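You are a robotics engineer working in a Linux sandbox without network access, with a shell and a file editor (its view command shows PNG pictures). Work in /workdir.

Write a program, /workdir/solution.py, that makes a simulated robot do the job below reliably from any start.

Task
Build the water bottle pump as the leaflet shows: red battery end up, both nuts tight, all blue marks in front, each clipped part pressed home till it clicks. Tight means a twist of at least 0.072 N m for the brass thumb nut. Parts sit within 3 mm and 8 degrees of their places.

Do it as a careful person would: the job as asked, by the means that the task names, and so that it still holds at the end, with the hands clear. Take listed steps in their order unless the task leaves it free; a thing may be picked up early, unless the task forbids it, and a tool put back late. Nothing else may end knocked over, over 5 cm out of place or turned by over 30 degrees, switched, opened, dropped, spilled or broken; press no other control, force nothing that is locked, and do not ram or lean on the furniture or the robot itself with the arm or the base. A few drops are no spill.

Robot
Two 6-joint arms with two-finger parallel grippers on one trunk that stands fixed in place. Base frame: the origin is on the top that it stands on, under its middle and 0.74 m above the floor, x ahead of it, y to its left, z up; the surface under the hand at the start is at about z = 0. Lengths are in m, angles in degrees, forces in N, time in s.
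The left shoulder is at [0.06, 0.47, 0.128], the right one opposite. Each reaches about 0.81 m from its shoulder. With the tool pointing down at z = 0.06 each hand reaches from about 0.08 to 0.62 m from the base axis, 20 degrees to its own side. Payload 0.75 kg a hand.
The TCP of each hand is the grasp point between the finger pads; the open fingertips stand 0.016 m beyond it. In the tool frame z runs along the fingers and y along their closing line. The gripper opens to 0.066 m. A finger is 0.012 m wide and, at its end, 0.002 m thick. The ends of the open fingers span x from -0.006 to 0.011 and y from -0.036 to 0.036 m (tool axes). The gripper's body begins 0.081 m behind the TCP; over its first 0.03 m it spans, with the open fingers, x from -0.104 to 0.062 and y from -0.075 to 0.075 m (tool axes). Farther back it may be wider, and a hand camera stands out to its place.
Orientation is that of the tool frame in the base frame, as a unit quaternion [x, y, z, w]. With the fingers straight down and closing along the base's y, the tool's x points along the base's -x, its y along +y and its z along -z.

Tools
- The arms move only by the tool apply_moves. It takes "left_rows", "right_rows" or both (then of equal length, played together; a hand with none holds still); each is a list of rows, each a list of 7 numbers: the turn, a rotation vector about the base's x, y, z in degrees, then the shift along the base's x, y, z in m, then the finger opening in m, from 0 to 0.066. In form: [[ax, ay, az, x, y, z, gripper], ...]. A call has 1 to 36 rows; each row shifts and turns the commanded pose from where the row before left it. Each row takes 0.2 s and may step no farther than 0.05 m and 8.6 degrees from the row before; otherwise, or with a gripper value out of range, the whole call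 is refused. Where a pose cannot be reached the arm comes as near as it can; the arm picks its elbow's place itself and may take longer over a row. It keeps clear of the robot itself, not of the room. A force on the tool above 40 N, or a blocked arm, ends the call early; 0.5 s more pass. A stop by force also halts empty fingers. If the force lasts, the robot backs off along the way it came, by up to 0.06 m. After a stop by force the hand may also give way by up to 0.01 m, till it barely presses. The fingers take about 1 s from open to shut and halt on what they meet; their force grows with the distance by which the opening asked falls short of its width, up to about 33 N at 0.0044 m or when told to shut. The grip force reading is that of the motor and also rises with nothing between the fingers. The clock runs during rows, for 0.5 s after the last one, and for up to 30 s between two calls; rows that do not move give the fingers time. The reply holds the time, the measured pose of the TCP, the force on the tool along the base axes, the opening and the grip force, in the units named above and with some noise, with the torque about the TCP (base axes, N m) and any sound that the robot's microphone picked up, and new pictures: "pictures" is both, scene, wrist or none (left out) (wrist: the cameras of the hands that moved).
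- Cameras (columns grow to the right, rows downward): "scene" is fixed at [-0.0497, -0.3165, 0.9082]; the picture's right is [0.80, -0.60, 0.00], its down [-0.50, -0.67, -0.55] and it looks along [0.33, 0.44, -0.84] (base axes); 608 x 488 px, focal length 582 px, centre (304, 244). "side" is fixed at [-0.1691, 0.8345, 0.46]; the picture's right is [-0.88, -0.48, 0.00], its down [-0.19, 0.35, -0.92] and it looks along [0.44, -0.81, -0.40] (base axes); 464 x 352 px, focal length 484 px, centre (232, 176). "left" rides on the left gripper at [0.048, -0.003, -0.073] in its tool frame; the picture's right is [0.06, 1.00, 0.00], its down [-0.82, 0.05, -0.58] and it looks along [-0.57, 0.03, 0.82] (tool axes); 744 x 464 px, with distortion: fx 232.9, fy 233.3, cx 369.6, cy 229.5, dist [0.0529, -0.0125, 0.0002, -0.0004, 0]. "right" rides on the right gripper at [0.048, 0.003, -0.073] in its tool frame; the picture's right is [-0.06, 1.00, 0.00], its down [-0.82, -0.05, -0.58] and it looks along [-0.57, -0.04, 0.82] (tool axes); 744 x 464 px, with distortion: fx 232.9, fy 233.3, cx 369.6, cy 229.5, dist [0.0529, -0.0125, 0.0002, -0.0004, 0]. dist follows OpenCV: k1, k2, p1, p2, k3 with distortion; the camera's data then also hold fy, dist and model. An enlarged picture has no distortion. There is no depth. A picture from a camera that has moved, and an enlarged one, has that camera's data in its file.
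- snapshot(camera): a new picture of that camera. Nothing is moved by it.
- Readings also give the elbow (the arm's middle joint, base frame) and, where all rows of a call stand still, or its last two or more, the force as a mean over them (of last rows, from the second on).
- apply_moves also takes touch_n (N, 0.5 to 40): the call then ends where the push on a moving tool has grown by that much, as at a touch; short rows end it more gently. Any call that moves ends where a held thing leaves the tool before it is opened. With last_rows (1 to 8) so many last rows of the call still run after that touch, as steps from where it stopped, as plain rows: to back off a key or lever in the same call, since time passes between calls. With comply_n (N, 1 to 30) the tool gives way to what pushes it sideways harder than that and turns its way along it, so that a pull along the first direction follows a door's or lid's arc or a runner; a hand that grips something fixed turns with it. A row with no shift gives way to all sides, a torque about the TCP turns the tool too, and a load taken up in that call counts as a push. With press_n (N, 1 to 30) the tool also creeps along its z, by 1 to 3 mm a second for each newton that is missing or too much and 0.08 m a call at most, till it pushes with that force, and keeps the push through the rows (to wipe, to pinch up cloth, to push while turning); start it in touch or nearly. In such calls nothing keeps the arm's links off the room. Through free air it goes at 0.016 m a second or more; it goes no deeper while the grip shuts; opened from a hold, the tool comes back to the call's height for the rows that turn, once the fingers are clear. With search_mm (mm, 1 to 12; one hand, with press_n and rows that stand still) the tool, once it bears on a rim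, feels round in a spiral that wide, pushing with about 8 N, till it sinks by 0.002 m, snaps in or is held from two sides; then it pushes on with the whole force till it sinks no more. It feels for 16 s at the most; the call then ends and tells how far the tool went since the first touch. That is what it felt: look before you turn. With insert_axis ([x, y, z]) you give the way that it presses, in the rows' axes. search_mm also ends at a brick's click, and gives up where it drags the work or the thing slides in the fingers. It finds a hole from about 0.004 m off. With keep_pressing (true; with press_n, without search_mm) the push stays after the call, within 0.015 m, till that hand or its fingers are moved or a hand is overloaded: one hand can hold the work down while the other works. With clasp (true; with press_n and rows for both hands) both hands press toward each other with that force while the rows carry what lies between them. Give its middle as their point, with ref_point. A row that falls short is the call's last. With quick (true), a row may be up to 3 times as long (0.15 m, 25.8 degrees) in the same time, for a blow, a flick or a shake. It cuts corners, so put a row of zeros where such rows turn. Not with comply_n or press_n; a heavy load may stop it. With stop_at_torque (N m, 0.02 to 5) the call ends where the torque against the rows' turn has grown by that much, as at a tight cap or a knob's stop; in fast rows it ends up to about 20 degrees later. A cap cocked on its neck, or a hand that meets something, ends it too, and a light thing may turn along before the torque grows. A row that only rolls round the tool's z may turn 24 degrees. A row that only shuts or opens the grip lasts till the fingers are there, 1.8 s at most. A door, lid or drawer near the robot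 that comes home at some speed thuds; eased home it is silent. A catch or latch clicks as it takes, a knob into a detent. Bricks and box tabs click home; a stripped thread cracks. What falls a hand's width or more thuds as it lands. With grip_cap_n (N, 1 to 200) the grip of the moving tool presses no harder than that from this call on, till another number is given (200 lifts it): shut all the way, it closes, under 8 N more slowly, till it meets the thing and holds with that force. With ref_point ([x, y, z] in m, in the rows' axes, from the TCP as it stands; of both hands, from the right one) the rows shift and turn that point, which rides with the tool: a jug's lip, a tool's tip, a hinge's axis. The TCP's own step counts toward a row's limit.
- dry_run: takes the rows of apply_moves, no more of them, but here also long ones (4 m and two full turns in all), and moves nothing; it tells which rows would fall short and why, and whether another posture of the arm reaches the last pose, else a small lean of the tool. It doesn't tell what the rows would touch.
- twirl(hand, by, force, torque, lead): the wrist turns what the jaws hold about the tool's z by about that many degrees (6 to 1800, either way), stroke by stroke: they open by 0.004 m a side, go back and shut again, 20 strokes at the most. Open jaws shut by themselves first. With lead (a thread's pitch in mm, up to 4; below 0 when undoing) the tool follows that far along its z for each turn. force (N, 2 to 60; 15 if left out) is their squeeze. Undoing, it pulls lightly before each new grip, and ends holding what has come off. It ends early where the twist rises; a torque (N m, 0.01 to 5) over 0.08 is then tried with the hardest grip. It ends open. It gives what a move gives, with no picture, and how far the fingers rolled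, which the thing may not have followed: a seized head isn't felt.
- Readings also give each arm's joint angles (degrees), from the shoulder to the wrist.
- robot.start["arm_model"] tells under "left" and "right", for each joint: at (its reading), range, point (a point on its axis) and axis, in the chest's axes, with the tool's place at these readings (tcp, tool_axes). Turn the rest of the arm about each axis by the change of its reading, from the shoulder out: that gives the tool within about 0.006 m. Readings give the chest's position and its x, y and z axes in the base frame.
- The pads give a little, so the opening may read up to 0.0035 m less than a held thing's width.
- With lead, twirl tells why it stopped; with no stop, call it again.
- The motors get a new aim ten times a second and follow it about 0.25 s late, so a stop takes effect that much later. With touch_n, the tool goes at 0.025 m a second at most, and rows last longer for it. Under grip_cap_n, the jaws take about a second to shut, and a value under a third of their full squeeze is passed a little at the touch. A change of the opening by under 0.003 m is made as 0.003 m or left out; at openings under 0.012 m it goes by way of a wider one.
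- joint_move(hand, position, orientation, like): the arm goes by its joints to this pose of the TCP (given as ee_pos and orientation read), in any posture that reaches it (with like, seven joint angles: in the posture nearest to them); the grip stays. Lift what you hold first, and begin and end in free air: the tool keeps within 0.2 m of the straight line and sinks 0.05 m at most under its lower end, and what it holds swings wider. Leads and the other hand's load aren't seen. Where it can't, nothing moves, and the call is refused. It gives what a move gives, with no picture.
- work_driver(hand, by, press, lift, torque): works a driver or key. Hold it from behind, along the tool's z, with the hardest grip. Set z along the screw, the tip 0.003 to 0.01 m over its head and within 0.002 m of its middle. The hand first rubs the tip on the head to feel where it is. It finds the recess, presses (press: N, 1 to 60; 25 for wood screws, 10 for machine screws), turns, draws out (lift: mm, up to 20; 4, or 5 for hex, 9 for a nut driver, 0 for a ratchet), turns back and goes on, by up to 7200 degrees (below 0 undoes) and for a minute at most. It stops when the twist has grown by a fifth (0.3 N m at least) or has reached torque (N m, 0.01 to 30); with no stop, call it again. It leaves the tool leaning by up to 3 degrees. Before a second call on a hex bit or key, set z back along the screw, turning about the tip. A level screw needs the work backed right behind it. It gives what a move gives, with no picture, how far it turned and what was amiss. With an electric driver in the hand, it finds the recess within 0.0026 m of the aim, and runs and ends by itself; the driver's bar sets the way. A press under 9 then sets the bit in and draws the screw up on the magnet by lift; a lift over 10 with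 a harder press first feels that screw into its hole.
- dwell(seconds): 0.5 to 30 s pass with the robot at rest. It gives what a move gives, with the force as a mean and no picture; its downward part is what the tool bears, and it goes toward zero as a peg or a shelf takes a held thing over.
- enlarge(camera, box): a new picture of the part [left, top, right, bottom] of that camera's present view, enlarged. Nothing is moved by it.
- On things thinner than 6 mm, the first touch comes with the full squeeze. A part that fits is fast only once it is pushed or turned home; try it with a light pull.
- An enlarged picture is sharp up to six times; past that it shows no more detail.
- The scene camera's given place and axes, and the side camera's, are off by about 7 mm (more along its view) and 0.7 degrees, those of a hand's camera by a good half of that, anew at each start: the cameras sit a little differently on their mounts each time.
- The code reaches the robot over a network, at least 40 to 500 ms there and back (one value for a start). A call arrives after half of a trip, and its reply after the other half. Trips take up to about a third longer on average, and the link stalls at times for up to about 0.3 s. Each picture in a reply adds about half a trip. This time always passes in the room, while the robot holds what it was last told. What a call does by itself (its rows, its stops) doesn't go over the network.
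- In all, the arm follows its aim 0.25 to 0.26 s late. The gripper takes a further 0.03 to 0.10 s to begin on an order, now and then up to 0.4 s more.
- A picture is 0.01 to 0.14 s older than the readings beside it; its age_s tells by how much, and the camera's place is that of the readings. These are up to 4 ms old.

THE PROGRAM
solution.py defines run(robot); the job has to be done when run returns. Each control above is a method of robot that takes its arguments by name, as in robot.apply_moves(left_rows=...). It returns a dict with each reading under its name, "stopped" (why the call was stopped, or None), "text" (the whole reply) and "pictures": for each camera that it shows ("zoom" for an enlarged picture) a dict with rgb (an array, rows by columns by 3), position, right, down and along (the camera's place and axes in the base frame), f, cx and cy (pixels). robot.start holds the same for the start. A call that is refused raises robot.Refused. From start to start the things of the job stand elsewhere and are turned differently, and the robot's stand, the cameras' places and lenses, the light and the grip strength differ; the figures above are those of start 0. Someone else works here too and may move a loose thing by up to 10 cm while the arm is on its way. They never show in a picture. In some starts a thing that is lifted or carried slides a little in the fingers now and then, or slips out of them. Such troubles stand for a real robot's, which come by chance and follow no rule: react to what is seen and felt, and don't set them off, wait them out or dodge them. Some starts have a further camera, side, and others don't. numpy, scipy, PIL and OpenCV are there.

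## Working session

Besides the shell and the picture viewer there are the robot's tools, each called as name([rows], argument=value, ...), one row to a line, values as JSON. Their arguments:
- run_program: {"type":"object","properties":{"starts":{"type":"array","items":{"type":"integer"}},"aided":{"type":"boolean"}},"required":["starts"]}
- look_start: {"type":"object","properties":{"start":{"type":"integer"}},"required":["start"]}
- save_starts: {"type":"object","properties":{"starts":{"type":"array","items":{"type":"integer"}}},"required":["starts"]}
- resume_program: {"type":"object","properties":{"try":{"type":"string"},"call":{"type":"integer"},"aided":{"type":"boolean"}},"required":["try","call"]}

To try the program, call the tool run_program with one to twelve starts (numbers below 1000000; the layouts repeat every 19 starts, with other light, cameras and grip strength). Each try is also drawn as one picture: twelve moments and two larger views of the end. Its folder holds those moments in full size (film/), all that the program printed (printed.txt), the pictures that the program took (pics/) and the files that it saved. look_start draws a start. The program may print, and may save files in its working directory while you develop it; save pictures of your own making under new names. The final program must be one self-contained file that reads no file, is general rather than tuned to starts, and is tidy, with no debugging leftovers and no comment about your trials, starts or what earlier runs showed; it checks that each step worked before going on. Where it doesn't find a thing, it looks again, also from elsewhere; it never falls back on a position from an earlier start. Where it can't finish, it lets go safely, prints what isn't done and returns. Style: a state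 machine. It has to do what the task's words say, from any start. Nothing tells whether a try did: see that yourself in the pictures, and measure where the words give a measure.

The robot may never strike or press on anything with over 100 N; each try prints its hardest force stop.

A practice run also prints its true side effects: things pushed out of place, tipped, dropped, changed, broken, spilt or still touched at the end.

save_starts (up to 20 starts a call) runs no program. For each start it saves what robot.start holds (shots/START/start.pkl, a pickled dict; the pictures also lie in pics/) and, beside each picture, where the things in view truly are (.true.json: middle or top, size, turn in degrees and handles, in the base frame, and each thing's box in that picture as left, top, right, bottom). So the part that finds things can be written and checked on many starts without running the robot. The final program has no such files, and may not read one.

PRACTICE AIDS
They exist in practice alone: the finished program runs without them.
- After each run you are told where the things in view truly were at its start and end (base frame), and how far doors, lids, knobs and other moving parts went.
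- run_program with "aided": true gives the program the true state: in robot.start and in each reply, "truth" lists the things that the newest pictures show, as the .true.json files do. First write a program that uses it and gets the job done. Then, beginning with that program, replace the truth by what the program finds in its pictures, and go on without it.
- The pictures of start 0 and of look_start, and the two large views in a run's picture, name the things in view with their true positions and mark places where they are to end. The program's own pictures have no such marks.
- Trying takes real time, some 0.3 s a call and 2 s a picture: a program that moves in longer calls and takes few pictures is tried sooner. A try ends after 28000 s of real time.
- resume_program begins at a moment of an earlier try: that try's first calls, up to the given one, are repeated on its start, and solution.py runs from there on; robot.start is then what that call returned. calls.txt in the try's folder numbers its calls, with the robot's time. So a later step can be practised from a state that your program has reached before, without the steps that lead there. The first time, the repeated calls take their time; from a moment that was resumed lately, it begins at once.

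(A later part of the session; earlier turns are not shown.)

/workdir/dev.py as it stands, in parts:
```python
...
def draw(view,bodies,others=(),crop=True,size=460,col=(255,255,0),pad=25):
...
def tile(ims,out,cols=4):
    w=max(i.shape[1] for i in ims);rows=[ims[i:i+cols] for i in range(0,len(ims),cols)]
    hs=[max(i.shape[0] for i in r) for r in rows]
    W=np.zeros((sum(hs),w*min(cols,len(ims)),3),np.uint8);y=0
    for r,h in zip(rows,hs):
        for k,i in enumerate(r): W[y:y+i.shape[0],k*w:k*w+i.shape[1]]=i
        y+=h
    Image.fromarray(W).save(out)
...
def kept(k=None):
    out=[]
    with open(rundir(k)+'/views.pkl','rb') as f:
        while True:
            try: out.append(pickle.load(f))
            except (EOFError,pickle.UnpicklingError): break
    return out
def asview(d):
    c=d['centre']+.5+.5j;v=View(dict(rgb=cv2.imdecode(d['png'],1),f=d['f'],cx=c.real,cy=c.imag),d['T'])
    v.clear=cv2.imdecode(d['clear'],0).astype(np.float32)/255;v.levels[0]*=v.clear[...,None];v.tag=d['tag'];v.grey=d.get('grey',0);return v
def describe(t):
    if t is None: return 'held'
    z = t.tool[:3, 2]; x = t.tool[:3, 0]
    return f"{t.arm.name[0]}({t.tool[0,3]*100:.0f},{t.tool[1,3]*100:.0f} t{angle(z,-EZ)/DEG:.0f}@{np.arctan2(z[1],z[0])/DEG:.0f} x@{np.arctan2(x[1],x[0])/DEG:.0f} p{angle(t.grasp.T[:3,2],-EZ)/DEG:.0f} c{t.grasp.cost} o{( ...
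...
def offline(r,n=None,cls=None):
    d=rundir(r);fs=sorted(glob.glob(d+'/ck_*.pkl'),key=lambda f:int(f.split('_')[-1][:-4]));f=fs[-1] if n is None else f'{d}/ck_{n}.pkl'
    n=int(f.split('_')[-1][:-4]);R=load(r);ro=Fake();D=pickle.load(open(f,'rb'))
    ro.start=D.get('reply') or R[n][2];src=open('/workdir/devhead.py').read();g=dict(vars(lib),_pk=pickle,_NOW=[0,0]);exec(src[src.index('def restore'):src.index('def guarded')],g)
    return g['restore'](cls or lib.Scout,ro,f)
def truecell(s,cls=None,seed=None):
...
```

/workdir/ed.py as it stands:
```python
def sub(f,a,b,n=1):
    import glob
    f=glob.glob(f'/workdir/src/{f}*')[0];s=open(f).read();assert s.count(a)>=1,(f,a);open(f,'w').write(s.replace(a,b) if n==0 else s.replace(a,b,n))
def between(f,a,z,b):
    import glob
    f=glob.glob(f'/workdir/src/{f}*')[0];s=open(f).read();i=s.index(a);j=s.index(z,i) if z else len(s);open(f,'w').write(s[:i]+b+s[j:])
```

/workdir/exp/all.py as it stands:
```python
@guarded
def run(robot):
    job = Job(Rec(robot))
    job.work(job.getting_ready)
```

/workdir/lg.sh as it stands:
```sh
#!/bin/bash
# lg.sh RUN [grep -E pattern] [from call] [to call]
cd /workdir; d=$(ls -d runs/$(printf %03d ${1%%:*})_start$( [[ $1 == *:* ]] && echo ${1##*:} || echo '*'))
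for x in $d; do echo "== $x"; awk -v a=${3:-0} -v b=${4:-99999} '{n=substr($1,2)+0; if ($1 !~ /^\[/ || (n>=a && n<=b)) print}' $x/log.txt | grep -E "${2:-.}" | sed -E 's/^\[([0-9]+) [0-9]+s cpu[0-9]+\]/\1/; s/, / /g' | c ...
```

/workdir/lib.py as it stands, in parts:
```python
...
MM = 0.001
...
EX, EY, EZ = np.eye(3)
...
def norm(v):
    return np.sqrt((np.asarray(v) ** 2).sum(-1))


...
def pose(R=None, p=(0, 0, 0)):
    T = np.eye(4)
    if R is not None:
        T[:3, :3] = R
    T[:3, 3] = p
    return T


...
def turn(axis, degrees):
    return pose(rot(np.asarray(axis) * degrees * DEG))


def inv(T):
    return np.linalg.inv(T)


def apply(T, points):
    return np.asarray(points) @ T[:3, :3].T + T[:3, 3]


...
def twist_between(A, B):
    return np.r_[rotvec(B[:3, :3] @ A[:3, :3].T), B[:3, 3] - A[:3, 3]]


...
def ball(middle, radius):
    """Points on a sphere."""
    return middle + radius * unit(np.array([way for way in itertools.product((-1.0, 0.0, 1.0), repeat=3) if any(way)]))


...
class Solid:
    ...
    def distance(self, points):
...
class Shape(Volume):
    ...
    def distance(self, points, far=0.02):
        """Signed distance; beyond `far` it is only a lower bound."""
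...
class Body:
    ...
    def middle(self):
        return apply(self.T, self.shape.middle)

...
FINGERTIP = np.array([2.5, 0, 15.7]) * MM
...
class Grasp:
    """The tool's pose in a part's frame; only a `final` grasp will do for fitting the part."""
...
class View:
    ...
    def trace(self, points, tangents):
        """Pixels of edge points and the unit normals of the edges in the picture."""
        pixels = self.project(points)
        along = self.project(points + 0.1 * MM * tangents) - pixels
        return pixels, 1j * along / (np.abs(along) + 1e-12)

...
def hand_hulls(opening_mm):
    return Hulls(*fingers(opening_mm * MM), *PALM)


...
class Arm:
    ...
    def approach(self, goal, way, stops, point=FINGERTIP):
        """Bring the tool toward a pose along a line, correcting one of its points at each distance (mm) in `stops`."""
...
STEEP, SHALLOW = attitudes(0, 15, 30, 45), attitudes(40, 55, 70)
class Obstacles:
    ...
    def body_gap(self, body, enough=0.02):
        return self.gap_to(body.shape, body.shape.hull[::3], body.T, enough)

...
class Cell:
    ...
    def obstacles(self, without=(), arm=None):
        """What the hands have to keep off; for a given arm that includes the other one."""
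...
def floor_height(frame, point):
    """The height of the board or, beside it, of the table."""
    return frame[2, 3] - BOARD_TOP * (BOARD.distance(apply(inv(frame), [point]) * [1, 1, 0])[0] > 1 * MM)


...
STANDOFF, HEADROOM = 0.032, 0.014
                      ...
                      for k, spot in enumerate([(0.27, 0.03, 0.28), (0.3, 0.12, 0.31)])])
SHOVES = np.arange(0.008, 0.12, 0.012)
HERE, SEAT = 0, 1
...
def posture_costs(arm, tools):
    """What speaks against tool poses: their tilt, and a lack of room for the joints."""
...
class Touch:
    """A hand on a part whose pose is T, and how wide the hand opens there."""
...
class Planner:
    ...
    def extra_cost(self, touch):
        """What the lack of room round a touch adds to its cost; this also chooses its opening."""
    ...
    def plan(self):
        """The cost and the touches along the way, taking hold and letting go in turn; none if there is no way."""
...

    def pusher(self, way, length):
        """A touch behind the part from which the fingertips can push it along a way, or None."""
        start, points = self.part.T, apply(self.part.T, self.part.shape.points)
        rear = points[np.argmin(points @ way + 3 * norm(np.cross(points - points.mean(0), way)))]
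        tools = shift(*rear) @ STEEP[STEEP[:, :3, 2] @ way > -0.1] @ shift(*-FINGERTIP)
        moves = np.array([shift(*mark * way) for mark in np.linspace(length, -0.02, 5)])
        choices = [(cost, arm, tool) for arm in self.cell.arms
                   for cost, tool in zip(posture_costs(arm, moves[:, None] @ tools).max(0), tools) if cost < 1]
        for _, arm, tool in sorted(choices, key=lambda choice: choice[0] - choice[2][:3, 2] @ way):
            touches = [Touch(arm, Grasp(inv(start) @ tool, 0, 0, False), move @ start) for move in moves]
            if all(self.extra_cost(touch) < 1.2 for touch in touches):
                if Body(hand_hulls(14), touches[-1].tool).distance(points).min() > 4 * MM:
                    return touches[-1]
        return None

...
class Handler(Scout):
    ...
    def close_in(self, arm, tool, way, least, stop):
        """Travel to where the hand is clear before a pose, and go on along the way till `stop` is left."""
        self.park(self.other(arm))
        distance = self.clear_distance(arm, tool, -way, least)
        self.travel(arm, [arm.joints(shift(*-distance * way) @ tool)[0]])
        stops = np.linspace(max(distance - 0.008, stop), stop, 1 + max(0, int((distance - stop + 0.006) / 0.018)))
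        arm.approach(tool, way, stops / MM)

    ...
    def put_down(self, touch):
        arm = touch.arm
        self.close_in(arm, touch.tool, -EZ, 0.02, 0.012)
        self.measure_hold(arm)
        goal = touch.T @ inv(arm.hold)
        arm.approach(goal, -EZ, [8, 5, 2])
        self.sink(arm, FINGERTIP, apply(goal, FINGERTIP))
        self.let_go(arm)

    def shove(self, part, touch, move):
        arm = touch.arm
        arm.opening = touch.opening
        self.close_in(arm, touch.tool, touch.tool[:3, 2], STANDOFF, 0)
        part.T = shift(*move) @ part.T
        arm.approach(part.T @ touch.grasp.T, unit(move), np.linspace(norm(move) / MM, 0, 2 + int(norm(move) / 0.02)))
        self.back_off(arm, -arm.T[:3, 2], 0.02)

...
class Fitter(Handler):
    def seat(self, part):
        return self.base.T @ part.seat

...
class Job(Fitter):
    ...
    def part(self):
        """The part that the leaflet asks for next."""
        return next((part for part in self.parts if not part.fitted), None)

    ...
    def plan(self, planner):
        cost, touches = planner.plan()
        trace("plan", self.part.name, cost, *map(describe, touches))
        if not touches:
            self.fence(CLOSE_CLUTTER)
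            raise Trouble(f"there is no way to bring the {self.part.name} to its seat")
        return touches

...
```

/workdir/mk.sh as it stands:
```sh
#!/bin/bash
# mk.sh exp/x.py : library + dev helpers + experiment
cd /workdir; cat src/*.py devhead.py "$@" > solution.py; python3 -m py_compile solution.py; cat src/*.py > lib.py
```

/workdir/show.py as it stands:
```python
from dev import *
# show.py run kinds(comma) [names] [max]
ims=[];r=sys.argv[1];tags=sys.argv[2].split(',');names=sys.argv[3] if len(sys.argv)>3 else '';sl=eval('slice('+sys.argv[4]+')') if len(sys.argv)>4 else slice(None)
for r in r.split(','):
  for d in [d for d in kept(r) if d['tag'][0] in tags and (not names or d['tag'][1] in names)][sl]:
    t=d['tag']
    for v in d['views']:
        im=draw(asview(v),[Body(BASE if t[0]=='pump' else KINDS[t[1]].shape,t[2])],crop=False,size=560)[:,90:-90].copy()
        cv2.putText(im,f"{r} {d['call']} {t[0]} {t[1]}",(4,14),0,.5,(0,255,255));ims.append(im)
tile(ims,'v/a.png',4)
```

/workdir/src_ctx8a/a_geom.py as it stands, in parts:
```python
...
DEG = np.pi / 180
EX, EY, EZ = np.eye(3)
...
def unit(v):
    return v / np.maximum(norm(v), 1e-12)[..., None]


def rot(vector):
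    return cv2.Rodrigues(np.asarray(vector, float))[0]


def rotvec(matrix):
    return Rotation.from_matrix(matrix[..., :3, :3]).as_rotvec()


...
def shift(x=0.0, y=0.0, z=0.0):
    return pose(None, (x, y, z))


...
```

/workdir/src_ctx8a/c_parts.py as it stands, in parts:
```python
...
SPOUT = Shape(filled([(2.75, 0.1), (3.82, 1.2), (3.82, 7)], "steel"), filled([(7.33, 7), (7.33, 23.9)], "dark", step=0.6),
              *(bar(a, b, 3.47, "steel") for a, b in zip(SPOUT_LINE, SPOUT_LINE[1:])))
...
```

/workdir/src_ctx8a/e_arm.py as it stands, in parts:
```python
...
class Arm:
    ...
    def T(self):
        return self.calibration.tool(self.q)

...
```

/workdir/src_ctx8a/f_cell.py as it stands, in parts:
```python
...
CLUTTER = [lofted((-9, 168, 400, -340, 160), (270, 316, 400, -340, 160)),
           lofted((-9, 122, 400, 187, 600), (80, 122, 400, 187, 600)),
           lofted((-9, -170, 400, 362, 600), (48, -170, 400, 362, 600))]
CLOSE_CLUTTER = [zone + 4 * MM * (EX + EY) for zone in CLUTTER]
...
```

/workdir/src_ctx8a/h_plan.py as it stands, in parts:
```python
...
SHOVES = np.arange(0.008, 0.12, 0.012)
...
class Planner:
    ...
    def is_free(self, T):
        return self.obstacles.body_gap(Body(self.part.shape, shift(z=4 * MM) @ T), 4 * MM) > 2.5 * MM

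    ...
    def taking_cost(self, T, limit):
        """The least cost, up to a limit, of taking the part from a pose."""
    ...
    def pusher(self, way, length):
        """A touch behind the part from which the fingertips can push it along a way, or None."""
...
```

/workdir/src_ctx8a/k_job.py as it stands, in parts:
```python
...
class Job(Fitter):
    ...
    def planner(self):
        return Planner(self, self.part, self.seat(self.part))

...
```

```bash
cd /workdir && export OMP_NUM_THREADS=1 OPENBLAS_NUM_THREADS=1 && python3 show.py 32:35 inspect shell 0,2; for s in 31 32 33 34 36 41 42 44 46 49; do W=200 ./lg.sh 32:$s "(shove|plan|inspect) shell" | grep -v held | cut -c1-190; done
```

```text
== runs/032_start31
611 inspect shell 0.692 [0.69 0.69 0.69] [-0.35 -0.67 0.85] [1.0 0.0 -0.0]
611 shove shell 0.513 [-36.98 -1.3 0.0] r(50,-13 t0@-24 x@-0 p90 c0 o7.0)
620 inspect shell 0.644 [0.64 0.65 0.65] [-0.03 -0.24 -0.07] [1.0 -0.0 -0.0]
620 shove shell 0.513 [-36.98 -1.3 0.0] r(50,-13 t0@-93 x@-0 p90 c0 o7.0)
632 inspect shell 0.69 [0.37 0.69 0.69] [-7.48 2.2 0.08] [1.0 0.0 0.0]
632 plan shell 1.779 r(35,-19 t50@89 x@89 p40 c0.0 o7.0) r(18,8 t40@120 x@-60 p40 c0.0 o7.0) l(14,6 t0@0 x@-150 p0 c0.0 o4.5) l(35,3 t0@0 x@-91 p0 c0.0 o3.0)
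660 inspect shell 0.453 [0.45 0.45 0.45] [0.13 -0.37 0.67] [-0.0 -0.0 1.0]
663 plan shell 3.142 l(15,7 t45@-152 x@-152 p135 c0.0 o4.5) l(30,16 t45@-90 x@90 p135 c0.0 o4.5) r(30,8 t60@90 x@90 p30 c0.0 o4.5) r(35,3 t30@89 x@-91 p30 c0.0 o3.0)
== runs/032_start32
599 inspect shell 0.668 [0.68 0.68 0.61] [-0.42 0.36 0.29] [1.0 -0.0 0.0]
599 plan shell 2.641 r(39,-9 t44@92 x@92 p46 c0.24 o7.0) r(27,4 t46@120 x@-60 p46 c0.24 o7.0) l(23,2 t0@0 x@30 p0 c0.0 o4.5) l(34,8 t0@0 x@89 p0 c0.0 o3.0)
626 inspect shell 0.733 [0.73 0.73 0.73] [-1.41 -1.64 -0.3] [-0.0 -0.0 1.0]
628 plan shell 3.531 l(24,2 t30@-155 x@25 p150 c0.0 o4.5) l(30,16 t60@-90 x@-90 p150 c0.0 o4.5) r(30,8 t60@90 x@-90 p30 c0.0 o4.5) r(34,8 t30@89 x@89 p30 c0.0 o3.0)
== runs/032_start33
606 inspect shell 0.779 [0.78 0.79 0.79] [0.67 1.52 2.07] [1.0 0.0 -0.0]
606 plan shell 2.275 r(34,-6 t44@-8 x@-8 p134 c0.24 o7.0) r(19,4 t46@120 x@-60 p134 c0.24 o7.0) l(23,6 t0@0 x@30 p0 c0.0 o4.5) l(34,9 t0@0 x@89 p0 c0.0 o3.0)
638 inspect shell 0.68 [0.68 0.68 0.68] [0.8 -1.08 -0.18] [-0.0 -0.0 1.0]
642 plan shell 3.572 l(23,7 t30@-146 x@34 p150 c0.0 o4.5) l(30,16 t60@-90 x@-90 p150 c0.0 o4.5) r(30,8 t60@90 x@90 p30 c0.0 o4.5) r(34,9 t30@89 x@-91 p30 c0.0 o3.0)
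689 inspect shell 0.654 [0.65 0.65 0.65] [0.86 -0.62 -0.43] [0.0 0.0 1.0]
693 plan shell 0.206 l(23,6 t0@-87 x@110 p0 c0.0 o4.5) l(34,9 t0@0 x@89 p0 c0.0 o3.0)
== runs/032_start34
589 inspect shell 0.818 [0.82 0.83 0.83] [-0.19 -0.2 0.49] [0.0 -0.0 1.0]
591 plan shell 0.947 r(38,-16 t30@-2 x@-2 p30 c0.0 o4.5) r(35,8 t30@90 x@90 p30 c0.0 o3.0)
== runs/032_start36
592 inspect shell 0.567 [0.54 0.56 0.54] [0.19 -0.18 3.27] [1.0 0.0 0.0]
592 shove shell 2.021 [11.33 35.22 0.0] r(42,-5 t45@90 x@-51 p66 c0 o7.0)
606 inspect shell 0.689 [0.18 0.34 0.69] [6.69 0.52 -0.02] [0.98 -0.06 0.16]
606 plan shell inf
612 inspect shell 0.654 [0.64 0.65 0.65] [-0.2 -0.06 -0.23] [0.98 0.08 -0.16]
612 shove shell 1.493 [0.17 25.0 0.0] r(46,-3 t45@90 x@51 p83 c0 o7.0)
626 inspect shell 0.65 [0.36 0.52 0.69] [6.3 2.28 -0.99] [0.99 -0.0 0.16]
626 plan shell inf
632 inspect shell 0.667 [0.66 0.53 0.67] [-0.29 -0.04 0.29] [0.99 0.03 -0.16]
632 shove shell 1.333 [-5.54 24.38 0.0] r(48,1 t45@90 x@-14 p93 c0 o7.0)
646 inspect shell 0.719 [0.34 0.72 0.72] [8.86 3.93 -0.47] [0.99 0.0 -0.15]
646 plan shell 3.113 l(42,16 t41@0 x@0 p40 c0.0 o7.0) l(21,4 t40@-140 x@40 p40 c0.0 o7.0) l(24,0 t15@-50 x@130 p15 c0.0 o4.5) l(34,3 t15@-90 x@90 p15 c0.0 o3.0)
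674 inspect shell 0.747 [0.75 0.75 0.75] [1.66 1.96 -0.24] [-0.0 -0.0 1.0]
676 plan shell 0.385 l(24,6 t15@-35 x@145 p15 c0.0 o4.5) l(34,3 t15@-90 x@90 p15 c0.0 o3.0)
== runs/032_start41
674 inspect shell 0.756 [0.75 0.75 0.75] [-0.14 1.24 -0.31] [1.0 0.0 0.0]
674 plan shell 2.136 r(45,-8 t60@79 x@-101 p150 c0.12 o7.0) r(21,6 t30@120 x@120 p150 c0.12 o7.0) l(24,8 t0@0 x@30 p0 c0.0 o4.5) l(35,8 t0@0 x@89 p0 c0.0 o3.0)
701 inspect shell 0.805 [0.81 0.81 0.81] [-0.34 -1.8 -0.84] [-0.0 -0.0 1.0]
705 plan shell 3.257 r(24,8 t30@30 x@-150 p150 c0.0 o4.5) r(30,8 t60@90 x@90 p150 c0.0 o4.5) l(30,16 t60@-90 x@-90 p30 c0.0 o4.5) l(35,8 t30@-91 x@89 p30 c0.0 o3.0)
== runs/032_start42
611 inspect shell 0.738 [0.75 0.72 0.75] [-0.25 -0.19 1.8] [1.0 -0.0 -0.0]
611 shove shell 1.02 [15.32 33.68 0.0] r(41,0 t45@90 x@-31 p95 c0 o7.0)
625 inspect shell 0.722 [0.19 0.72 0.75] [-9.98 7.2 0.17] [1.0 -0.0 0.0]
625 plan shell 2.259 l(40,16 t60@-7 x@173 p150 c0.12 o7.0) l(22,8 t30@-140 x@-140 p150 c0.12 o7.0) l(24,5 t15@-50 x@130 p15 c0.0 o4.5) l(35,3 t15@-92 x@88 p15 c0.0 o3.0)
650 inspect shell 0.788 [0.78 0.79 0.79] [0.1 0.41 0.3] [-0.0 -0.0 1.0]
652 plan shell 3.231 r(25,4 t30@130 x@-50 p150 c0.0 o4.5) r(30,8 t60@90 x@90 p150 c0.0 o4.5) l(30,16 t60@-90 x@-90 p30 c0.0 o4.5) l(35,3 t30@-92 x@88 p30 c0.0 o3.0)
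== runs/032_start44
714 inspect shell 0.706 [0.71 0.71 0.71] [-0.31 -0.0 -0.69] [1.0 -0.0 0.0]
714 plan shell 2.487 l(47,-4 t44@-79 x@-79 p46 c0.24 o7.0) l(20,2 t46@-120 x@60 p46 c0.24 o7.0) l(23,-0 t0@0 x@-30 p0 c0.0 o4.5) l(34,4 t0@0 x@-91 p0 c0.0 o3.0)
742 inspect shell 0.719 [0.72 0.72 0.72] [-0.35 2.21 -0.29] [-0.0 -0.0 1.0]
744 plan shell 3.213 r(24,-1 t30@147 x@-33 p150 c0.0 o4.5) r(30,8 t60@90 x@90 p150 c0.0 o4.5) l(30,16 t60@-90 x@-90 p30 c0.0 o4.5) l(34,4 t30@-91 x@89 p30 c0.0 o3.0)
== runs/032_start46
675 inspect shell 0.716 [0.71 0.72 0.72] [-0.43 0.06 2.19] [1.0 -0.0 0.0]
675 shove shell 0.916 [-7.79 -96.69 0.0] l(43,16 t30@-90 x@-163 p92 c0 o7.0)
691 inspect shell 0.798 [0.81 0.81 0.81] [-1.38 -1.31 0.38] [1.0 0.0 0.0]
691 plan shell 2.217 r(36,-5 t44@-5 x@-5 p134 c0.24 o7.0) r(19,8 t46@120 x@-60 p134 c0.24 o7.0) l(22,10 t0@0 x@30 p0 c0.0 o4.5) l(33,9 t0@0 x@89 p0 c0.0 o3.0)
723 inspect shell 0.734 [0.72 0.74 0.74] [1.0 -1.08 -0.37] [-0.0 -0.0 1.0]
726 plan shell 3.23 l(23,11 t30@-148 x@32 p150 c0.0 o4.5) l(30,16 t60@-90 x@-90 p150 c0.0 o4.5) r(30,8 t60@90 x@-90 p30 c0.0 o4.5) r(33,8 t30@89 x@89 p30 c0.0 o3.0)
== runs/032_start49
694 inspect shell 0.642 [0.64 0.64 0.64] [-0.7 -0.4 1.9] [1.0 0.0 -0.0]
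694 plan shell 2.536 l(42,19 t60@-28 x@152 p30 c0.12 o7.0) l(20,13 t30@-140 x@-140 p30 c0.12 o7.0) l(23,9 t0@0 x@130 p0 c0.0 o4.5) l(34,8 t0@0 x@90 p0 c0.0 o3.0)
720 inspect shell 0.525 [0.53 0.54 0.54] [0.64 1.33 1.3] [-0.0 -0.0 1.0]
722 plan shell 0.202 l(23,9 t0@-89 x@128 p0 c0.0 o4.5) l(34,8 t0@0 x@90 p0 c0.0 o3.0)
```

View /workdir/v/a.png

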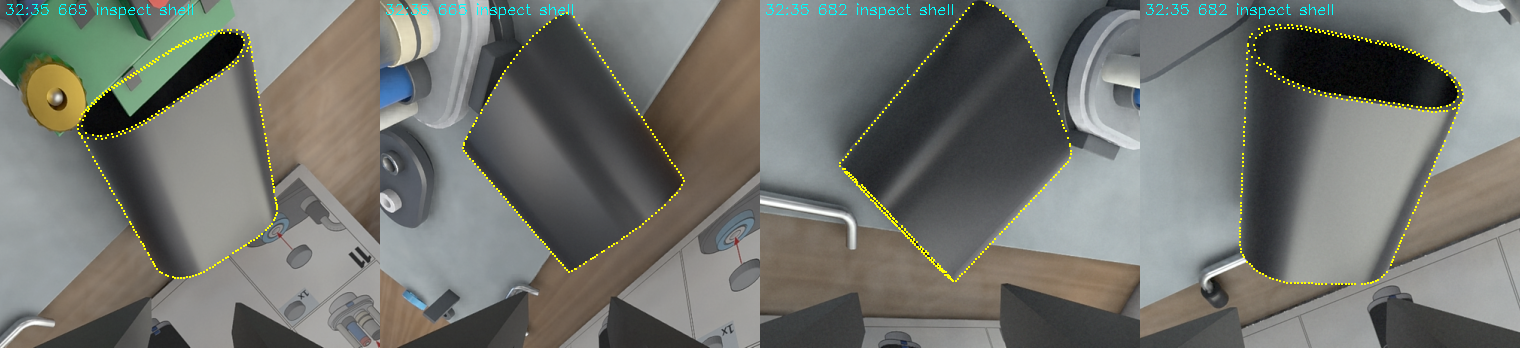

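```bash
cd /workdir && export OMP_NUM_THREADS=1 OPENBLAS_NUM_THREADS=1 && cat top.py | head -30; python3 - <<'EOF'
from dev import *
c=offline('32:35',688,lib.Job);p=c.part
print(c.frame[:3,3],rotvec(c.frame)/DEG,[(q.name,q.middle) for q in c.parts if not q.fitted],p.T[:3,:3])
for fence in (CLUTTER,CLOSE_CLUTTER):
    c.fence(fence);P=c.planner();start=p.T
    print('take',P.taking_cost(start,4),P.is_free(start))
    level = unit(max(start[:3, 1:3].T * [1, 1, 0], key=norm))
    for slant, quarter in itertools.product((0, -18, 18, -36, 36), range(4)):
        way = rot(EZ * (90 * quarter + slant) * DEG) @ level
        L=list(itertools.takewhile(lambda length: P.is_free(shift(*length * way) @ start), SHOVES))
        print(round(np.arctan2(way[1],way[0])/DEG),[(round(P.taking_cost(shift(*l*way)@start,4),1),int(bool(P.pusher(way,l+.005)))) for l in L])
EOF
```

```text
from dev import *
def top(c,mid,r=.13,n=480,extra=()):
    im=np.full((n,n,3),255,np.uint8);k=n/2/r
    def px(P): return np.c_[n/2-(P[:,1]-mid[1])*k,n/2-(P[:,0]-mid[0])*k].astype(int)
    for b in [*c.bodies(),*extra]:
        P=apply(b.T,b.shape.hull if hasattr(b.shape,'hull') else b.shape.points)
        if b.shape is BOARD: cv2.polylines(im,[cv2.convexHull(px(P))],True,(0,0,0));continue
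        for p,z in zip(px(P),P[:,2]): cv2.circle(im,tuple(map(int,p)),1,(int(np.clip(z*2500,0,255)),0 if hasattr(b,'name') else 150,200),-1)
        if hasattr(b,'name'): cv2.putText(im,b.name,tuple(map(int,px(b.middle[None])[0])),0,.45,(0,0,0))
    for z in KEEP_OUT[2:]: cv2.polylines(im,[cv2.convexHull(px(apply(c.frame,z)))],True,(255,0,0))
    return im
if __name__=='__main__':
    ims=[]
    for a in sys.argv[1:]:
        s,n=a.split(',');c=truecell(int(s))
        for p in c.parts:
            if p.name==n: break
            p.T=c.seat(p)
        ims.append(top(c,p.middle));print(a,p.middle)
    tile(ims,'v/a.png',3)
[0.35 0.08 0.01] [0.   0.   0.45] [('shell', array([ 0.42, -0.02,  0.04])), ('lid', array([ 0.33, -0.05,  0.02])), ('spout', array([ 0.48, -0.09,  0.  ])), ('ring', array([ 0.36, -0.23,  0.01])), ('key', array([ 0.28, -0.14,  0.01]))] [[ 0.   -0.54  0.84]
 [ 0.   -0.84 -0.54]
 [ 1.    0.    0.  ]]
take 4 False
-33 [(4, 1), (4, 1), (4, 1), (4, 1), (4, 1)]
57 [(4, 1), (4, 1), (4, 1), (4, 1), (4, 1), (4, 1), (4, 1), (4, 1)]
147 []
-123 []
-51 [(4, 1), (4, 1), (4, 1), (4, 1), (4, 1), (np.float64(2.4), 0), (np.float64(0.9), 0)]
39 [(4, 1), (4, 1), (4, 1), (4, 1), (4, 1)]
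129 []
-141 []
-15 [(4, 1), (4, 1), (4, 1), (4, 1)]
75 [(4, 1), (4, 1), (4, 1), (4, 1), (4, 1)]
165 []
-105 []
-69 []
21 [(4, 1), (4, 1), (4, 1), (4, 1), (4, 1)]
111 []
-159 []
3 [(4, 1), (4, 1), (4, 1), (4, 1)]
93 []
-177 []
-87 []
take 4 False
-33 [(4, 1), (4, 1), (4, 1), (4, 1), (4, 1)]
57 [(4, 1), (4, 1), (4, 1), (4, 1), (4, 1), (4, 1), (4, 1), (4, 1)]
147 []
-123 []
-51 [(4, 1), (4, 1), (4, 1), (4, 1), (4, 1), (np.float64(2.4), 0), (np.float64(0.9), 0)]
39 [(4, 1), (4, 1), (4, 1), (4, 1), (4, 1), (4, 1)]
129 []
-141 []
-15 [(4, 1), (4, 1), (4, 1), (4, 1), (4, 1)]
75 [(4, 1), (4, 1), (4, 1), (4, 1), (4, 1)]
165 []
-105 []
-69 []
21 [(4, 1), (4, 1), (4, 1), (4, 1), (4, 1)]
111 []
-159 []
3 [(4, 1), (4, 1), (4, 1), (4, 1), (4, 1)]
93 []
-177 []
-87 []
```

```bash
cd /workdir && export OMP_NUM_THREADS=1 OPENBLAS_NUM_THREADS=1 && nproc && python3 - <<'EOF'
from ed import *
between('h_plan','    def pusher(self','',"""    def pusher(self, contact, move):
        \"\"\"A touch behind a point of the part from which the fingertips can push that point by a move, or None.\"\"\"
        start, points, way = self.part.T, apply(self.part.T, self.part.shape.points), unit(move)
        tools = shift(*contact) @ STEEP[STEEP[:, :3, 2] @ way > -0.1] @ shift(*-FINGERTIP)
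        moves = np.array([shift(*mark * way) for mark in np.linspace(norm(move), -0.02, 5)])
        choices = [(cost, arm, tool) for arm in self.cell.arms
                   for cost, tool in zip(posture_costs(arm, moves[:, None] @ tools).max(0), tools) if cost < 1]
        for _, arm, tool in sorted(choices, key=lambda choice: choice[0] - choice[2][:3, 2] @ way + 0.5 * abs(choice[2][:3, 1] @ way)):
            touches = [Touch(arm, Grasp(inv(start) @ tool, 0, 0, False), move @ start) for move in moves]
            if all(self.extra_cost(touch) < 1.2 for touch in touches):
                if Body(hand_hulls(14), touches[-1].tool).distance(points).min() > 4 * MM:
                    return touches[-1]
        return None

    def pushed(self, way, aside):
        \"\"\"The point of contact, its move and the part's pose, step by step, for a push that may pass `aside` of its middle.\"\"\"
        T, points = self.part.T, apply(self.part.T, self.part.shape.points)
        levers = points - points.mean(0)
        lever = levers[np.argmin(levers @ way + 3 * norm(np.cross(levers, way) - aside * EZ) + (levers[:, 2] < -MM))]
        contact, inertia = points.mean(0) + lever * [1, 1, 0.75], (levers[:, :2] ** 2).mean() + norm(lever[:2]) ** 2
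        for length in np.arange(1, 10) * SHOVE_STEP:
            spin = rot(EZ * SHOVE_STEP * np.cross(lever, way)[2] / inertia * (aside != 0))
            T = shift(*contact + length * way) @ pose(spin) @ shift(*-contact - (length - SHOVE_STEP) * way) @ T
            lever = spin @ lever
            if not self.is_free(T):
                return
            yield contact, length * way, T

    def shove(self):
        \"\"\"The touch, the move and the new pose for pushing a low part to where it is much easier to take, or None.\"\"\"
        start, shape, found = self.part.T, self.part.shape, None
        *width, height = np.ptp(apply(start, shape.hull), axis=0)
        best = self.taking_cost(start, 4) - 1.2 if height < max(width) else 0
        level = unit(max(start[:3, 1:3].T * [1, 1, 0], key=norm))
        for aside, slant, quarter in itertools.product((0, -0.45, 0.45), (0, -18, 18, -36, 36), range(4)):
            for contact, move, T in self.pushed(rot(EZ * (90 * quarter + slant) * DEG) @ level, aside * shape.radius):
                drop = np.ptp([floor_height(self.cell.frame, point) for point in (self.part.middle, *ball(apply(T, shape.middle), 0.01))])
                effort = 6 * norm(move) + 0.01 * abs(slant) + 60 * drop
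                if effort < best and (cost := effort + self.taking_cost(T, best - effort)) < best - 0.01:
                    if touch := self.pusher(contact, move + 5 * MM * unit(move)):
                        best, found = cost, (touch, move + 5 * MM * unit(move), T)
        if found:
            trace("shove", self.part.name, best, found[1] / MM, twist_between(start, found[2])[2] / DEG, describe(found[0]))
        return found
""")
sub('h_plan','SHOVES = np.arange(0.008, 0.12, 0.012)','SHOVE_STEP = 0.012')
sub('i_handle','''    def shove(self, part, touch, move):''','''    def shove(self, part, touch, move, T):''')
sub('i_handle','''        part.T = shift(*move) @ part.T
        arm.approach(part.T @ touch.grasp.T, unit(move)''','''        part.T = T
        arm.approach(shift(*move) @ start @ touch.grasp.T, unit(move)''')
sub('i_handle','''        arm = touch.arm
        arm.opening = touch.opening
        self.close_in(arm, touch.tool, touch.tool[:3, 2], STANDOFF, 0)''','''        arm, start = touch.arm, part.T
        arm.opening = touch.opening
        self.close_in(arm, touch.tool, touch.tool[:3, 2], STANDOFF, 0)''')
EOF
./mk.sh exp/all.py
cat > t11.py <<'EOF'
from dev import *
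import lib,time
from multiprocessing import Pool
name=sys.argv[1];N=int(sys.argv[2]);R=float(sys.argv[3])
def one(k):
    s=k%19;rng=np.random.default_rng(k);c=truecell(s,seed=k);t=time.process_time()
    for p in c.parts:
        if p.name==name: break
        p.T=c.seat(p);p.fitted=True
    T0=p.T;P=c.planner()
    for _ in range(200):
        m=apply(T0,p.shape.middle);d=rot(EZ*rng.uniform(0,7))@EX*R*np.sqrt(rng.uniform())
        T=shift(*m+d)@turn(EZ,rng.normal()*R*300)@shift(*-m)@T0
        T[2,3]+=floor_height(c.frame,m+d)-floor_height(c.frame,m)
        if P.is_free(T): p.T=T;break
    o=[k,s,(p.middle*100).round()[:2],round(np.arctan2(p.T[1,2],p.T[0,2])/DEG)];closed=False;n=0
    for step in range(6):
        sh=c.planner().shove()
        if sh:
            n+=1;L=norm(sh[1]);m=apply(sh[2],p.shape.middle);o.append(f'sh{L*1000:.0f}/{twist_between(p.T,sh[2])[2]/DEG:.0f}')
            P=c.planner()
            for _ in range(30):
                T=shift(*m+unit(sh[1])*.008+rng.normal(size=3)*[1,1,0]*(.002+.08*L))@turn(EZ,rng.normal()*L*250)@shift(*-m)@sh[2]
                if P.obstacles.body_gap(Body(p.shape,shift(z=.004)@T),.004)>0: break
            else: T=sh[2]
            p.T=T;continue
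        cost,ts=c.planner().plan()
        if ts: return 'ok',n,o+[round(cost,1),round(time.process_time()-t)]
        if closed: break
        c.fence(CLOSE_CLUTTER);closed=True;o.append('close')
    return 'DEAD',n,o+[round(time.process_time()-t)]
if __name__=='__main__':
    with Pool(int(os.environ.get('J',4))) as pool: res=pool.map(one,range(N),1)
    for r in res:
        if r[0]=='DEAD' or r[1]>int(os.environ.get('MIN',1)): print(r[0],*r[2])
    print('dead',sum(r[0]=='DEAD' for r in res),'shoves',np.bincount([r[1] for r in res]),'cpu',np.percentile([r[2][-1] for r in res],[50,90,100]))
EOF
time python3 t11.py shell 57 0.01
```

```text
1
ok 1 1 [44.  4.] -7 sh65/0 sh17/6 2.1 13
ok 20 1 [45.  5.] -4 sh65/0 sh29/0 sh29/16 2.2 22
ok 35 16 [44.  9.] -10 sh113/80 sh53/-27 2.1 26
ok 37 18 [46. -2.] 2 sh29/9 sh29/12 2.6 21
ok 55 17 [46.  2.] 143 sh53/-29 sh41/-21 2.3 10
dead 0 shoves [29 23  4  1] cpu [ 7.  13.8 26. ]
real	4m7.983s
user	7m58.632s
sys	0m5.828s
```

```bash
cd /workdir && export OMP_NUM_THREADS=1 OPENBLAS_NUM_THREADS=1 && (J=1 MIN=2 python3 t11.py shell 57 0.05 > /tmp/t11a.txt 2>&1; J=1 MIN=1 python3 t11.py spout 38 0.05 > /tmp/t11b.txt 2>&1) &
cd /workdir; for s in 31 32 33 34 36 41 42 44 46 49; do W=200 ./lg.sh 32:$s "(hold|gauge|inspect|plan) spout" | head -9| cut -c1-180; done
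```

```text
== runs/032_start31
791 inspect spout 0.62 [0.42 0.55 0.62] [0.81 -1.57 -2.43] [0.98 0.01 -0.21]
791 plan spout 1.84 r(36,-23 t12@-78 x@-81 p90 c0.0 o4.5) r(24,1 t51@103 x@-90 p90 c0.0 o7.0) l(24,4 t40@-90 x@-172 p0 c0.0 o7.0) l(35,6 t0@0 x@-90 p0 c0.0 o3.0)
803 hold spout [1.0 0.84] 0.571 98 [-0.01 1.97 0.12 -0.03 0.03 -0.14] 13.5
803 plan spout 1.63 held r(24,1 t53@103 x@-90 p92 c0 o7.0) l(24,4 t40@-90 x@-172 p0 c0.0 o7.0) l(35,6 t0@0 x@-90 p0 c0.0 o3.0)
809 gauge spout [1.0 0.83] 0.59 340 [0.37 -1.71 0.34 0.86 0.2 -0.29] 13.5
820 hold spout [1.0 1.03] 0.515 77 [0.01 13.22 -0.22 2.03 0.2 -0.84] 5.8
820 plan spout inf
823 hold spout [1.0 0.83] 0.5 74 [0.06 0.09 -0.09 0.03 -0.04 0.04] 5.8
== runs/032_start32
785 inspect spout 0.674 [0.67 0.65 0.67] [0.19 -0.37 0.18] [0.01 0.0 1.0]
785 plan spout 1.664 r(39,-21 t45@89 x@91 p45 c0.0 o7.0) r(34,10 t45@88 x@88 p45 c0.0 o3.0)
795 hold spout [1.0 0.83] 0.605 68 [1.43 6.38 -0.74 3.06 -0.68 2.89] 6.0
795 plan spout 1.004 held r(34,10 t38@86 x@87 p38 c0 o3.0)
802 gauge spout [1.0 0.77] 0.521 398 [0.84 -3.75 -0.66 -1.23 0.46 -2.96] 6.0
== runs/032_start33
819 inspect spout 0.62 [0.49 0.62 0.58] [0.21 -2.52 6.33] [1.0 -0.09 -0.03]
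819 plan spout 1.83 r(40,-12 t5@155 x@-136 p90 c0.0 o4.5) r(24,1 t51@103 x@-90 p90 c0.0 o7.0) l(24,4 t40@-90 x@-172 p0 c0.0 o7.0) l(34,12 t0@0 x@-92 p0 c0.0 o3.0)
830 hold spout [1.0 0.84] 0.543 103 [0.11 0.02 0.17 -0.06 -0.22 0.28] 13.5
830 plan spout 1.583 held r(24,1 t51@103 x@-90 p90 c0 o7.0) l(24,4 t40@-90 x@-172 p0 c0.0 o7.0) l(34,12 t0@0 x@-92 p0 c0.0 o3.0)
836 gauge spout [1.0 0.8] 0.523 340 [0.72 -0.68 0.32 -0.49 0.36 0.26] 13.5
847 hold spout [1.0 0.89] 0.523 80 [-0.24 1.97 -0.5 0.05 0.21 -0.18] 6.0
847 plan spout 0.051 held l(34,12 t2@81 x@-92 p2 c0 o3.0)
856 gauge spout [1.0 0.47] 0.567 343 [0.85 1.62 0.64 -0.16 -0.69 0.13] 6.0
== runs/032_start34
715 inspect spout 0.532 [0.44 0.53 0.52] [-0.2 -0.88 5.28] [0.99 -0.08 -0.09]
715 plan spout inf
721 inspect spout 0.591 [0.56 0.59 0.59] [-0.37 -0.16 0.09] [1.0 -0.05 -0.06]
737 inspect spout 0.686 [0.4 0.69 0.68] [7.06 2.54 1.19] [1.0 -0.03 -0.09]
737 plan spout 3.339 l(41,20 t5@-171 x@-153 p90 c0.0 o4.5) l(15,-2 t0@-90 x@180 p90 c0.0 o7.0) r(15,-2 t0@-90 x@180 p90 c0.0 o7.0) r(24,1 t51@103 x@-90 p90 c0.0 o7.0) l(24,4 t40@-9
747 hold spout [1.0 2.24] 0.359 105 [0.16 11.01 0.0 -1.27 0.24 5.25] 13.5
747 plan spout 2.647 held l(26,-3 t11@-39 x@140 p101 c0 o7.0) r(26,-3 t0@-130 x@140 p90 c0.0 o7.0) r(24,1 t51@103 x@-90 p90 c0.0 o7.0) l(24,4 t40@-90 x@-172 p0 c0.0 o7.0) l(35,11 t
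750 hold spout [1.0 1.35] 0.621 106 [-0.15 12.2 -0.19 0.22 -0.12 -5.89] 13.5
== runs/032_start36
810 inspect spout 0.687 [0.61 0.69 0.69] [1.22 -0.86 -3.46] [1.0 -0.05 -0.07]
810 plan spout 1.801 r(41,-12 t5@-96 x@119 p90 c0.0 o7.0) r(24,1 t51@103 x@90 p90 c0.0 o7.0) l(24,4 t40@-90 x@-172 p0 c0.0 o7.0) l(34,6 t0@0 x@-91 p0 c0.0 o3.0)
820 hold spout [1.0 0.72] 0.568 169 [0.52 -0.2 -0.51 0.07 0.05 0.11] 13.6
820 plan spout 1.614 held r(24,1 t51@102 x@89 p91 c0 o7.0) l(24,4 t40@-90 x@-172 p0 c0.0 o7.0) l(34,6 t0@0 x@-91 p0 c0.0 o3.0)
826 gauge spout [1.0 0.86] 0.554 335 [-0.32 0.57 1.03 0.77 -0.25 -0.49] 13.6
837 hold spout [1.0 0.87] 0.559 81 [-0.06 0.09 -0.08 -0.48 -0.01 -0.29] 6.0
837 plan spout 0.075 held l(34,6 t0@62 x@-92 p0 c0 o3.0)
845 gauge spout [1.0 0.89] 0.466 335 [0.58 7.71 -0.79 1.87 -0.23 0.09] 6.0
== runs/032_start41
834 inspect spout 0.465 [0.03 0.46 0.63] [6.85 20.85 -19.5] [-1.0 -0.02 -0.04]
834 plan spout 1.71 r(37,-11 t3@-109 x@-128 p90 c0.0 o7.0) r(31,3 t50@120 x@-60 p90 c0.0 o7.0) l(29,5 t40@-60 x@30 p0 c0.0 o7.0) l(35,11 t0@0 x@-92 p0 c0.0 o3.0)
844 hold spout [1.0 0.82] 0.585 101 [-0.03 1.84 0.43 -0.69 -0.16 -0.36] 13.3
844 plan spout 1.622 held r(31,3 t52@120 x@-59 p92 c0 o7.0) l(29,5 t40@-60 x@30 p0 c0.0 o7.0) l(35,11 t0@0 x@-92 p0 c0.0 o3.0)
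850 gauge spout [1.0 0.84] 0.301 328 [-0.44 -0.61 0.13 -0.31 0.13 -0.12] 13.3
857 hold spout [1.0 0.84] 0.52 103 [-0.06 0.7 0.14 0.36 -0.15 0.06] 13.7
857 plan spout 1.692 held r(30,1 t53@77 x@-88 p92 c0 o7.0) l(30,4 t40@-90 x@-8 p0 c0.0 o7.0) l(35,11 t0@0 x@-92 p0 c0.0 o3.0)
864 gauge spout [1.0 0.84] 0.339 345 [-1.37 -2.14 0.53 -1.24 0.24 0.56] 13.7
== runs/032_start42
779 inspect spout 0.564 [0.49 0.56 0.56] [0.55 -0.45 -3.0] [1.0 -0.07 -0.01]
779 plan spout 1.887 r(46,-13 t4@-119 x@-39 p90 c0.0 o4.5) r(24,1 t51@103 x@-90 p90 c0.0 o7.0) l(24,4 t40@-90 x@-172 p0 c0.0 o7.0) l(35,6 t0@0 x@-93 p0 c0.0 o3.0)
790 hold spout [1.0 0.83] 0.526 99 [-0.05 2.4 -0.08 -0.25 -0.05 -0.26] 13.5
790 plan spout 1.629 held r(24,1 t53@103 x@-91 p92 c0 o7.0) l(24,4 t40@-90 x@-172 p0 c0.0 o7.0) l(35,6 t0@0 x@-93 p0 c0.0 o3.0)
796 gauge spout [1.0 0.86] 0.609 335 [-0.93 -2.3 0.28 0.42 0.01 -0.53] 13.5
808 hold spout [1.0 0.86] 0.49 100 [0.73 -0.91 -0.29 -0.19 -0.33 0.04] 6.0
808 plan spout 0.066 held l(35,6 t1@-131 x@-93 p1 c0 o3.0)
816 gauge spout [1.0 0.32] 0.524 339 [-0.95 1.84 -0.2 -0.01 -0.06 -0.24] 6.0
== runs/032_start44
878 inspect spout 0.633 [0.5 0.61 0.63] [1.13 -0.0 1.49] [1.0 -0.04 -0.07]
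878 plan spout 2.052 r(36,-22 t13@-4 x@105 p90 c0.0 o4.5) r(26,-1 t50@127 x@120 p90 c0.0 o7.0) l(24,2 t40@-60 x@-134 p0 c0.0 o7.0) l(34,7 t0@0 x@-92 p0 c0.0 o3.0)
889 hold spout [1.0 0.84] 0.62 167 [-0.46 2.38 0.39 -0.12 -0.02 1.0] 13.5
889 plan spout 1.554 held r(26,-1 t47@127 x@121 p87 c0 o7.0) l(24,2 t40@-60 x@-134 p0 c0.0 o7.0) l(34,7 t0@0 x@-92 p0 c0.0 o3.0)
895 gauge spout [1.0 0.62] 0.614 230 [-0.7 -1.44 -0.77 -0.0 -0.21 -1.36] 13.5
907 hold spout [1.0 0.83] 0.628 75 [-0.17 1.72 -0.49 0.77 0.32 0.0] 5.9
907 plan spout 0.073 held l(34,7 t1@80 x@-93 p1 c0 o3.0)
915 gauge spout [1.0 1.01] 0.373 336 [0.19 11.03 1.25 3.6 0.28 -1.15] 5.9
== runs/032_start46
863 inspect spout 0.648 [0.33 0.65 0.65] [-0.27 -6.45 2.9] [1.0 -0.04 -0.06]
863 plan spout 1.806 r(41,-12 t4@-96 x@-61 p90 c0.0 o7.0) r(24,1 t51@103 x@-90 p90 c0.0 o7.0) l(24,4 t40@-90 x@-172 p0 c0.0 o7.0) l(33,12 t0@0 x@-92 p0 c0.0 o3.0)
873 hold spout [1.0 0.83] 0.613 99 [-0.01 1.65 0.25 -0.06 -0.02 -0.55] 13.4
873 plan spout 1.595 held r(24,1 t52@103 x@-90 p92 c0 o7.0) l(24,4 t40@-90 x@-172 p0 c0.0 o7.0) l(33,12 t0@0 x@-92 p0 c0.0 o3.0)
879 gauge spout [1.0 0.82] 0.552 326 [0.09 -1.26 0.28 -0.3 0.31 -0.16] 13.4
891 hold spout [1.0 0.99] 0.469 96 [0.27 0.42 -0.28 0.51 -0.1 0.01] 5.9
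891 plan spout 0.044 held l(33,12 t1@113 x@-92 p1 c0 o3.0)
899 gauge spout [1.0 0.51] 0.599 363 [-1.22 0.16 -0.08 0.99 0.18 -0.07] 5.9
== runs/032_start49
865 inspect spout 0.635 [0.53 0.64 0.63] [1.02 -2.76 -0.31] [1.0 -0.04 -0.09]
865 plan spout 1.757 r(44,-16 t6@105 x@132 p90 c0.0 o7.0) r(24,1 t51@103 x@-90 p90 c0.0 o7.0) l(24,4 t40@-90 x@-172 p0 c0.0 o7.0) l(34,11 t0@0 x@-93 p0 c0.0 o3.0)
875 hold spout [1.0 0.84] 0.537 101 [0.1 -0.42 0.22 -0.31 0.05 0.14] 13.5
875 plan spout 1.574 held r(24,1 t51@103 x@-90 p90 c0 o7.0) l(24,4 t40@-90 x@-172 p0 c0.0 o7.0) l(34,11 t0@0 x@-93 p0 c0.0 o3.0)
881 gauge spout [1.0 0.87] 0.614 337 [0.75 -1.01 -0.04 -0.84 -0.12 -1.01] 13.5
893 hold spout [1.0 0.85] 0.509 84 [0.13 2.53 -0.51 1.19 0.4 0.11] 5.8
893 plan spout 0.045 held l(34,11 t2@90 x@-93 p2 c0 o3.0)
901 gauge spout [1.0 0.23] 0.544 319 [1.01 2.25 0.1 -0.05 -0.89 0.47] 5.8
```

```bash
cd /workdir && export OMP_NUM_THREADS=1 OPENBLAS_NUM_THREADS=1 && python3 - <<'EOF'
from dev import *
ims=[]
for r,calls in (('32:44',(915,)),('32:36',(845,)),('32:31',(820,)),('32:41',(834,))):
    for d in kept(r):
        t=d['tag']
        if d['call'] in calls and t[0] in('gauge','hold','inspect'):
            for v in d['views']:
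                im=draw(asview(v),[Body(SPOUT,t[2])],crop=True,size=480,pad=50).copy()
                cv2.putText(im,f"{r} {d['call']} {t[0]}",(4,14),0,.5,(0,255,255));ims.append(im)
tile(ims,'v/a.png',3)
EOF
```

```text
(no output)
```

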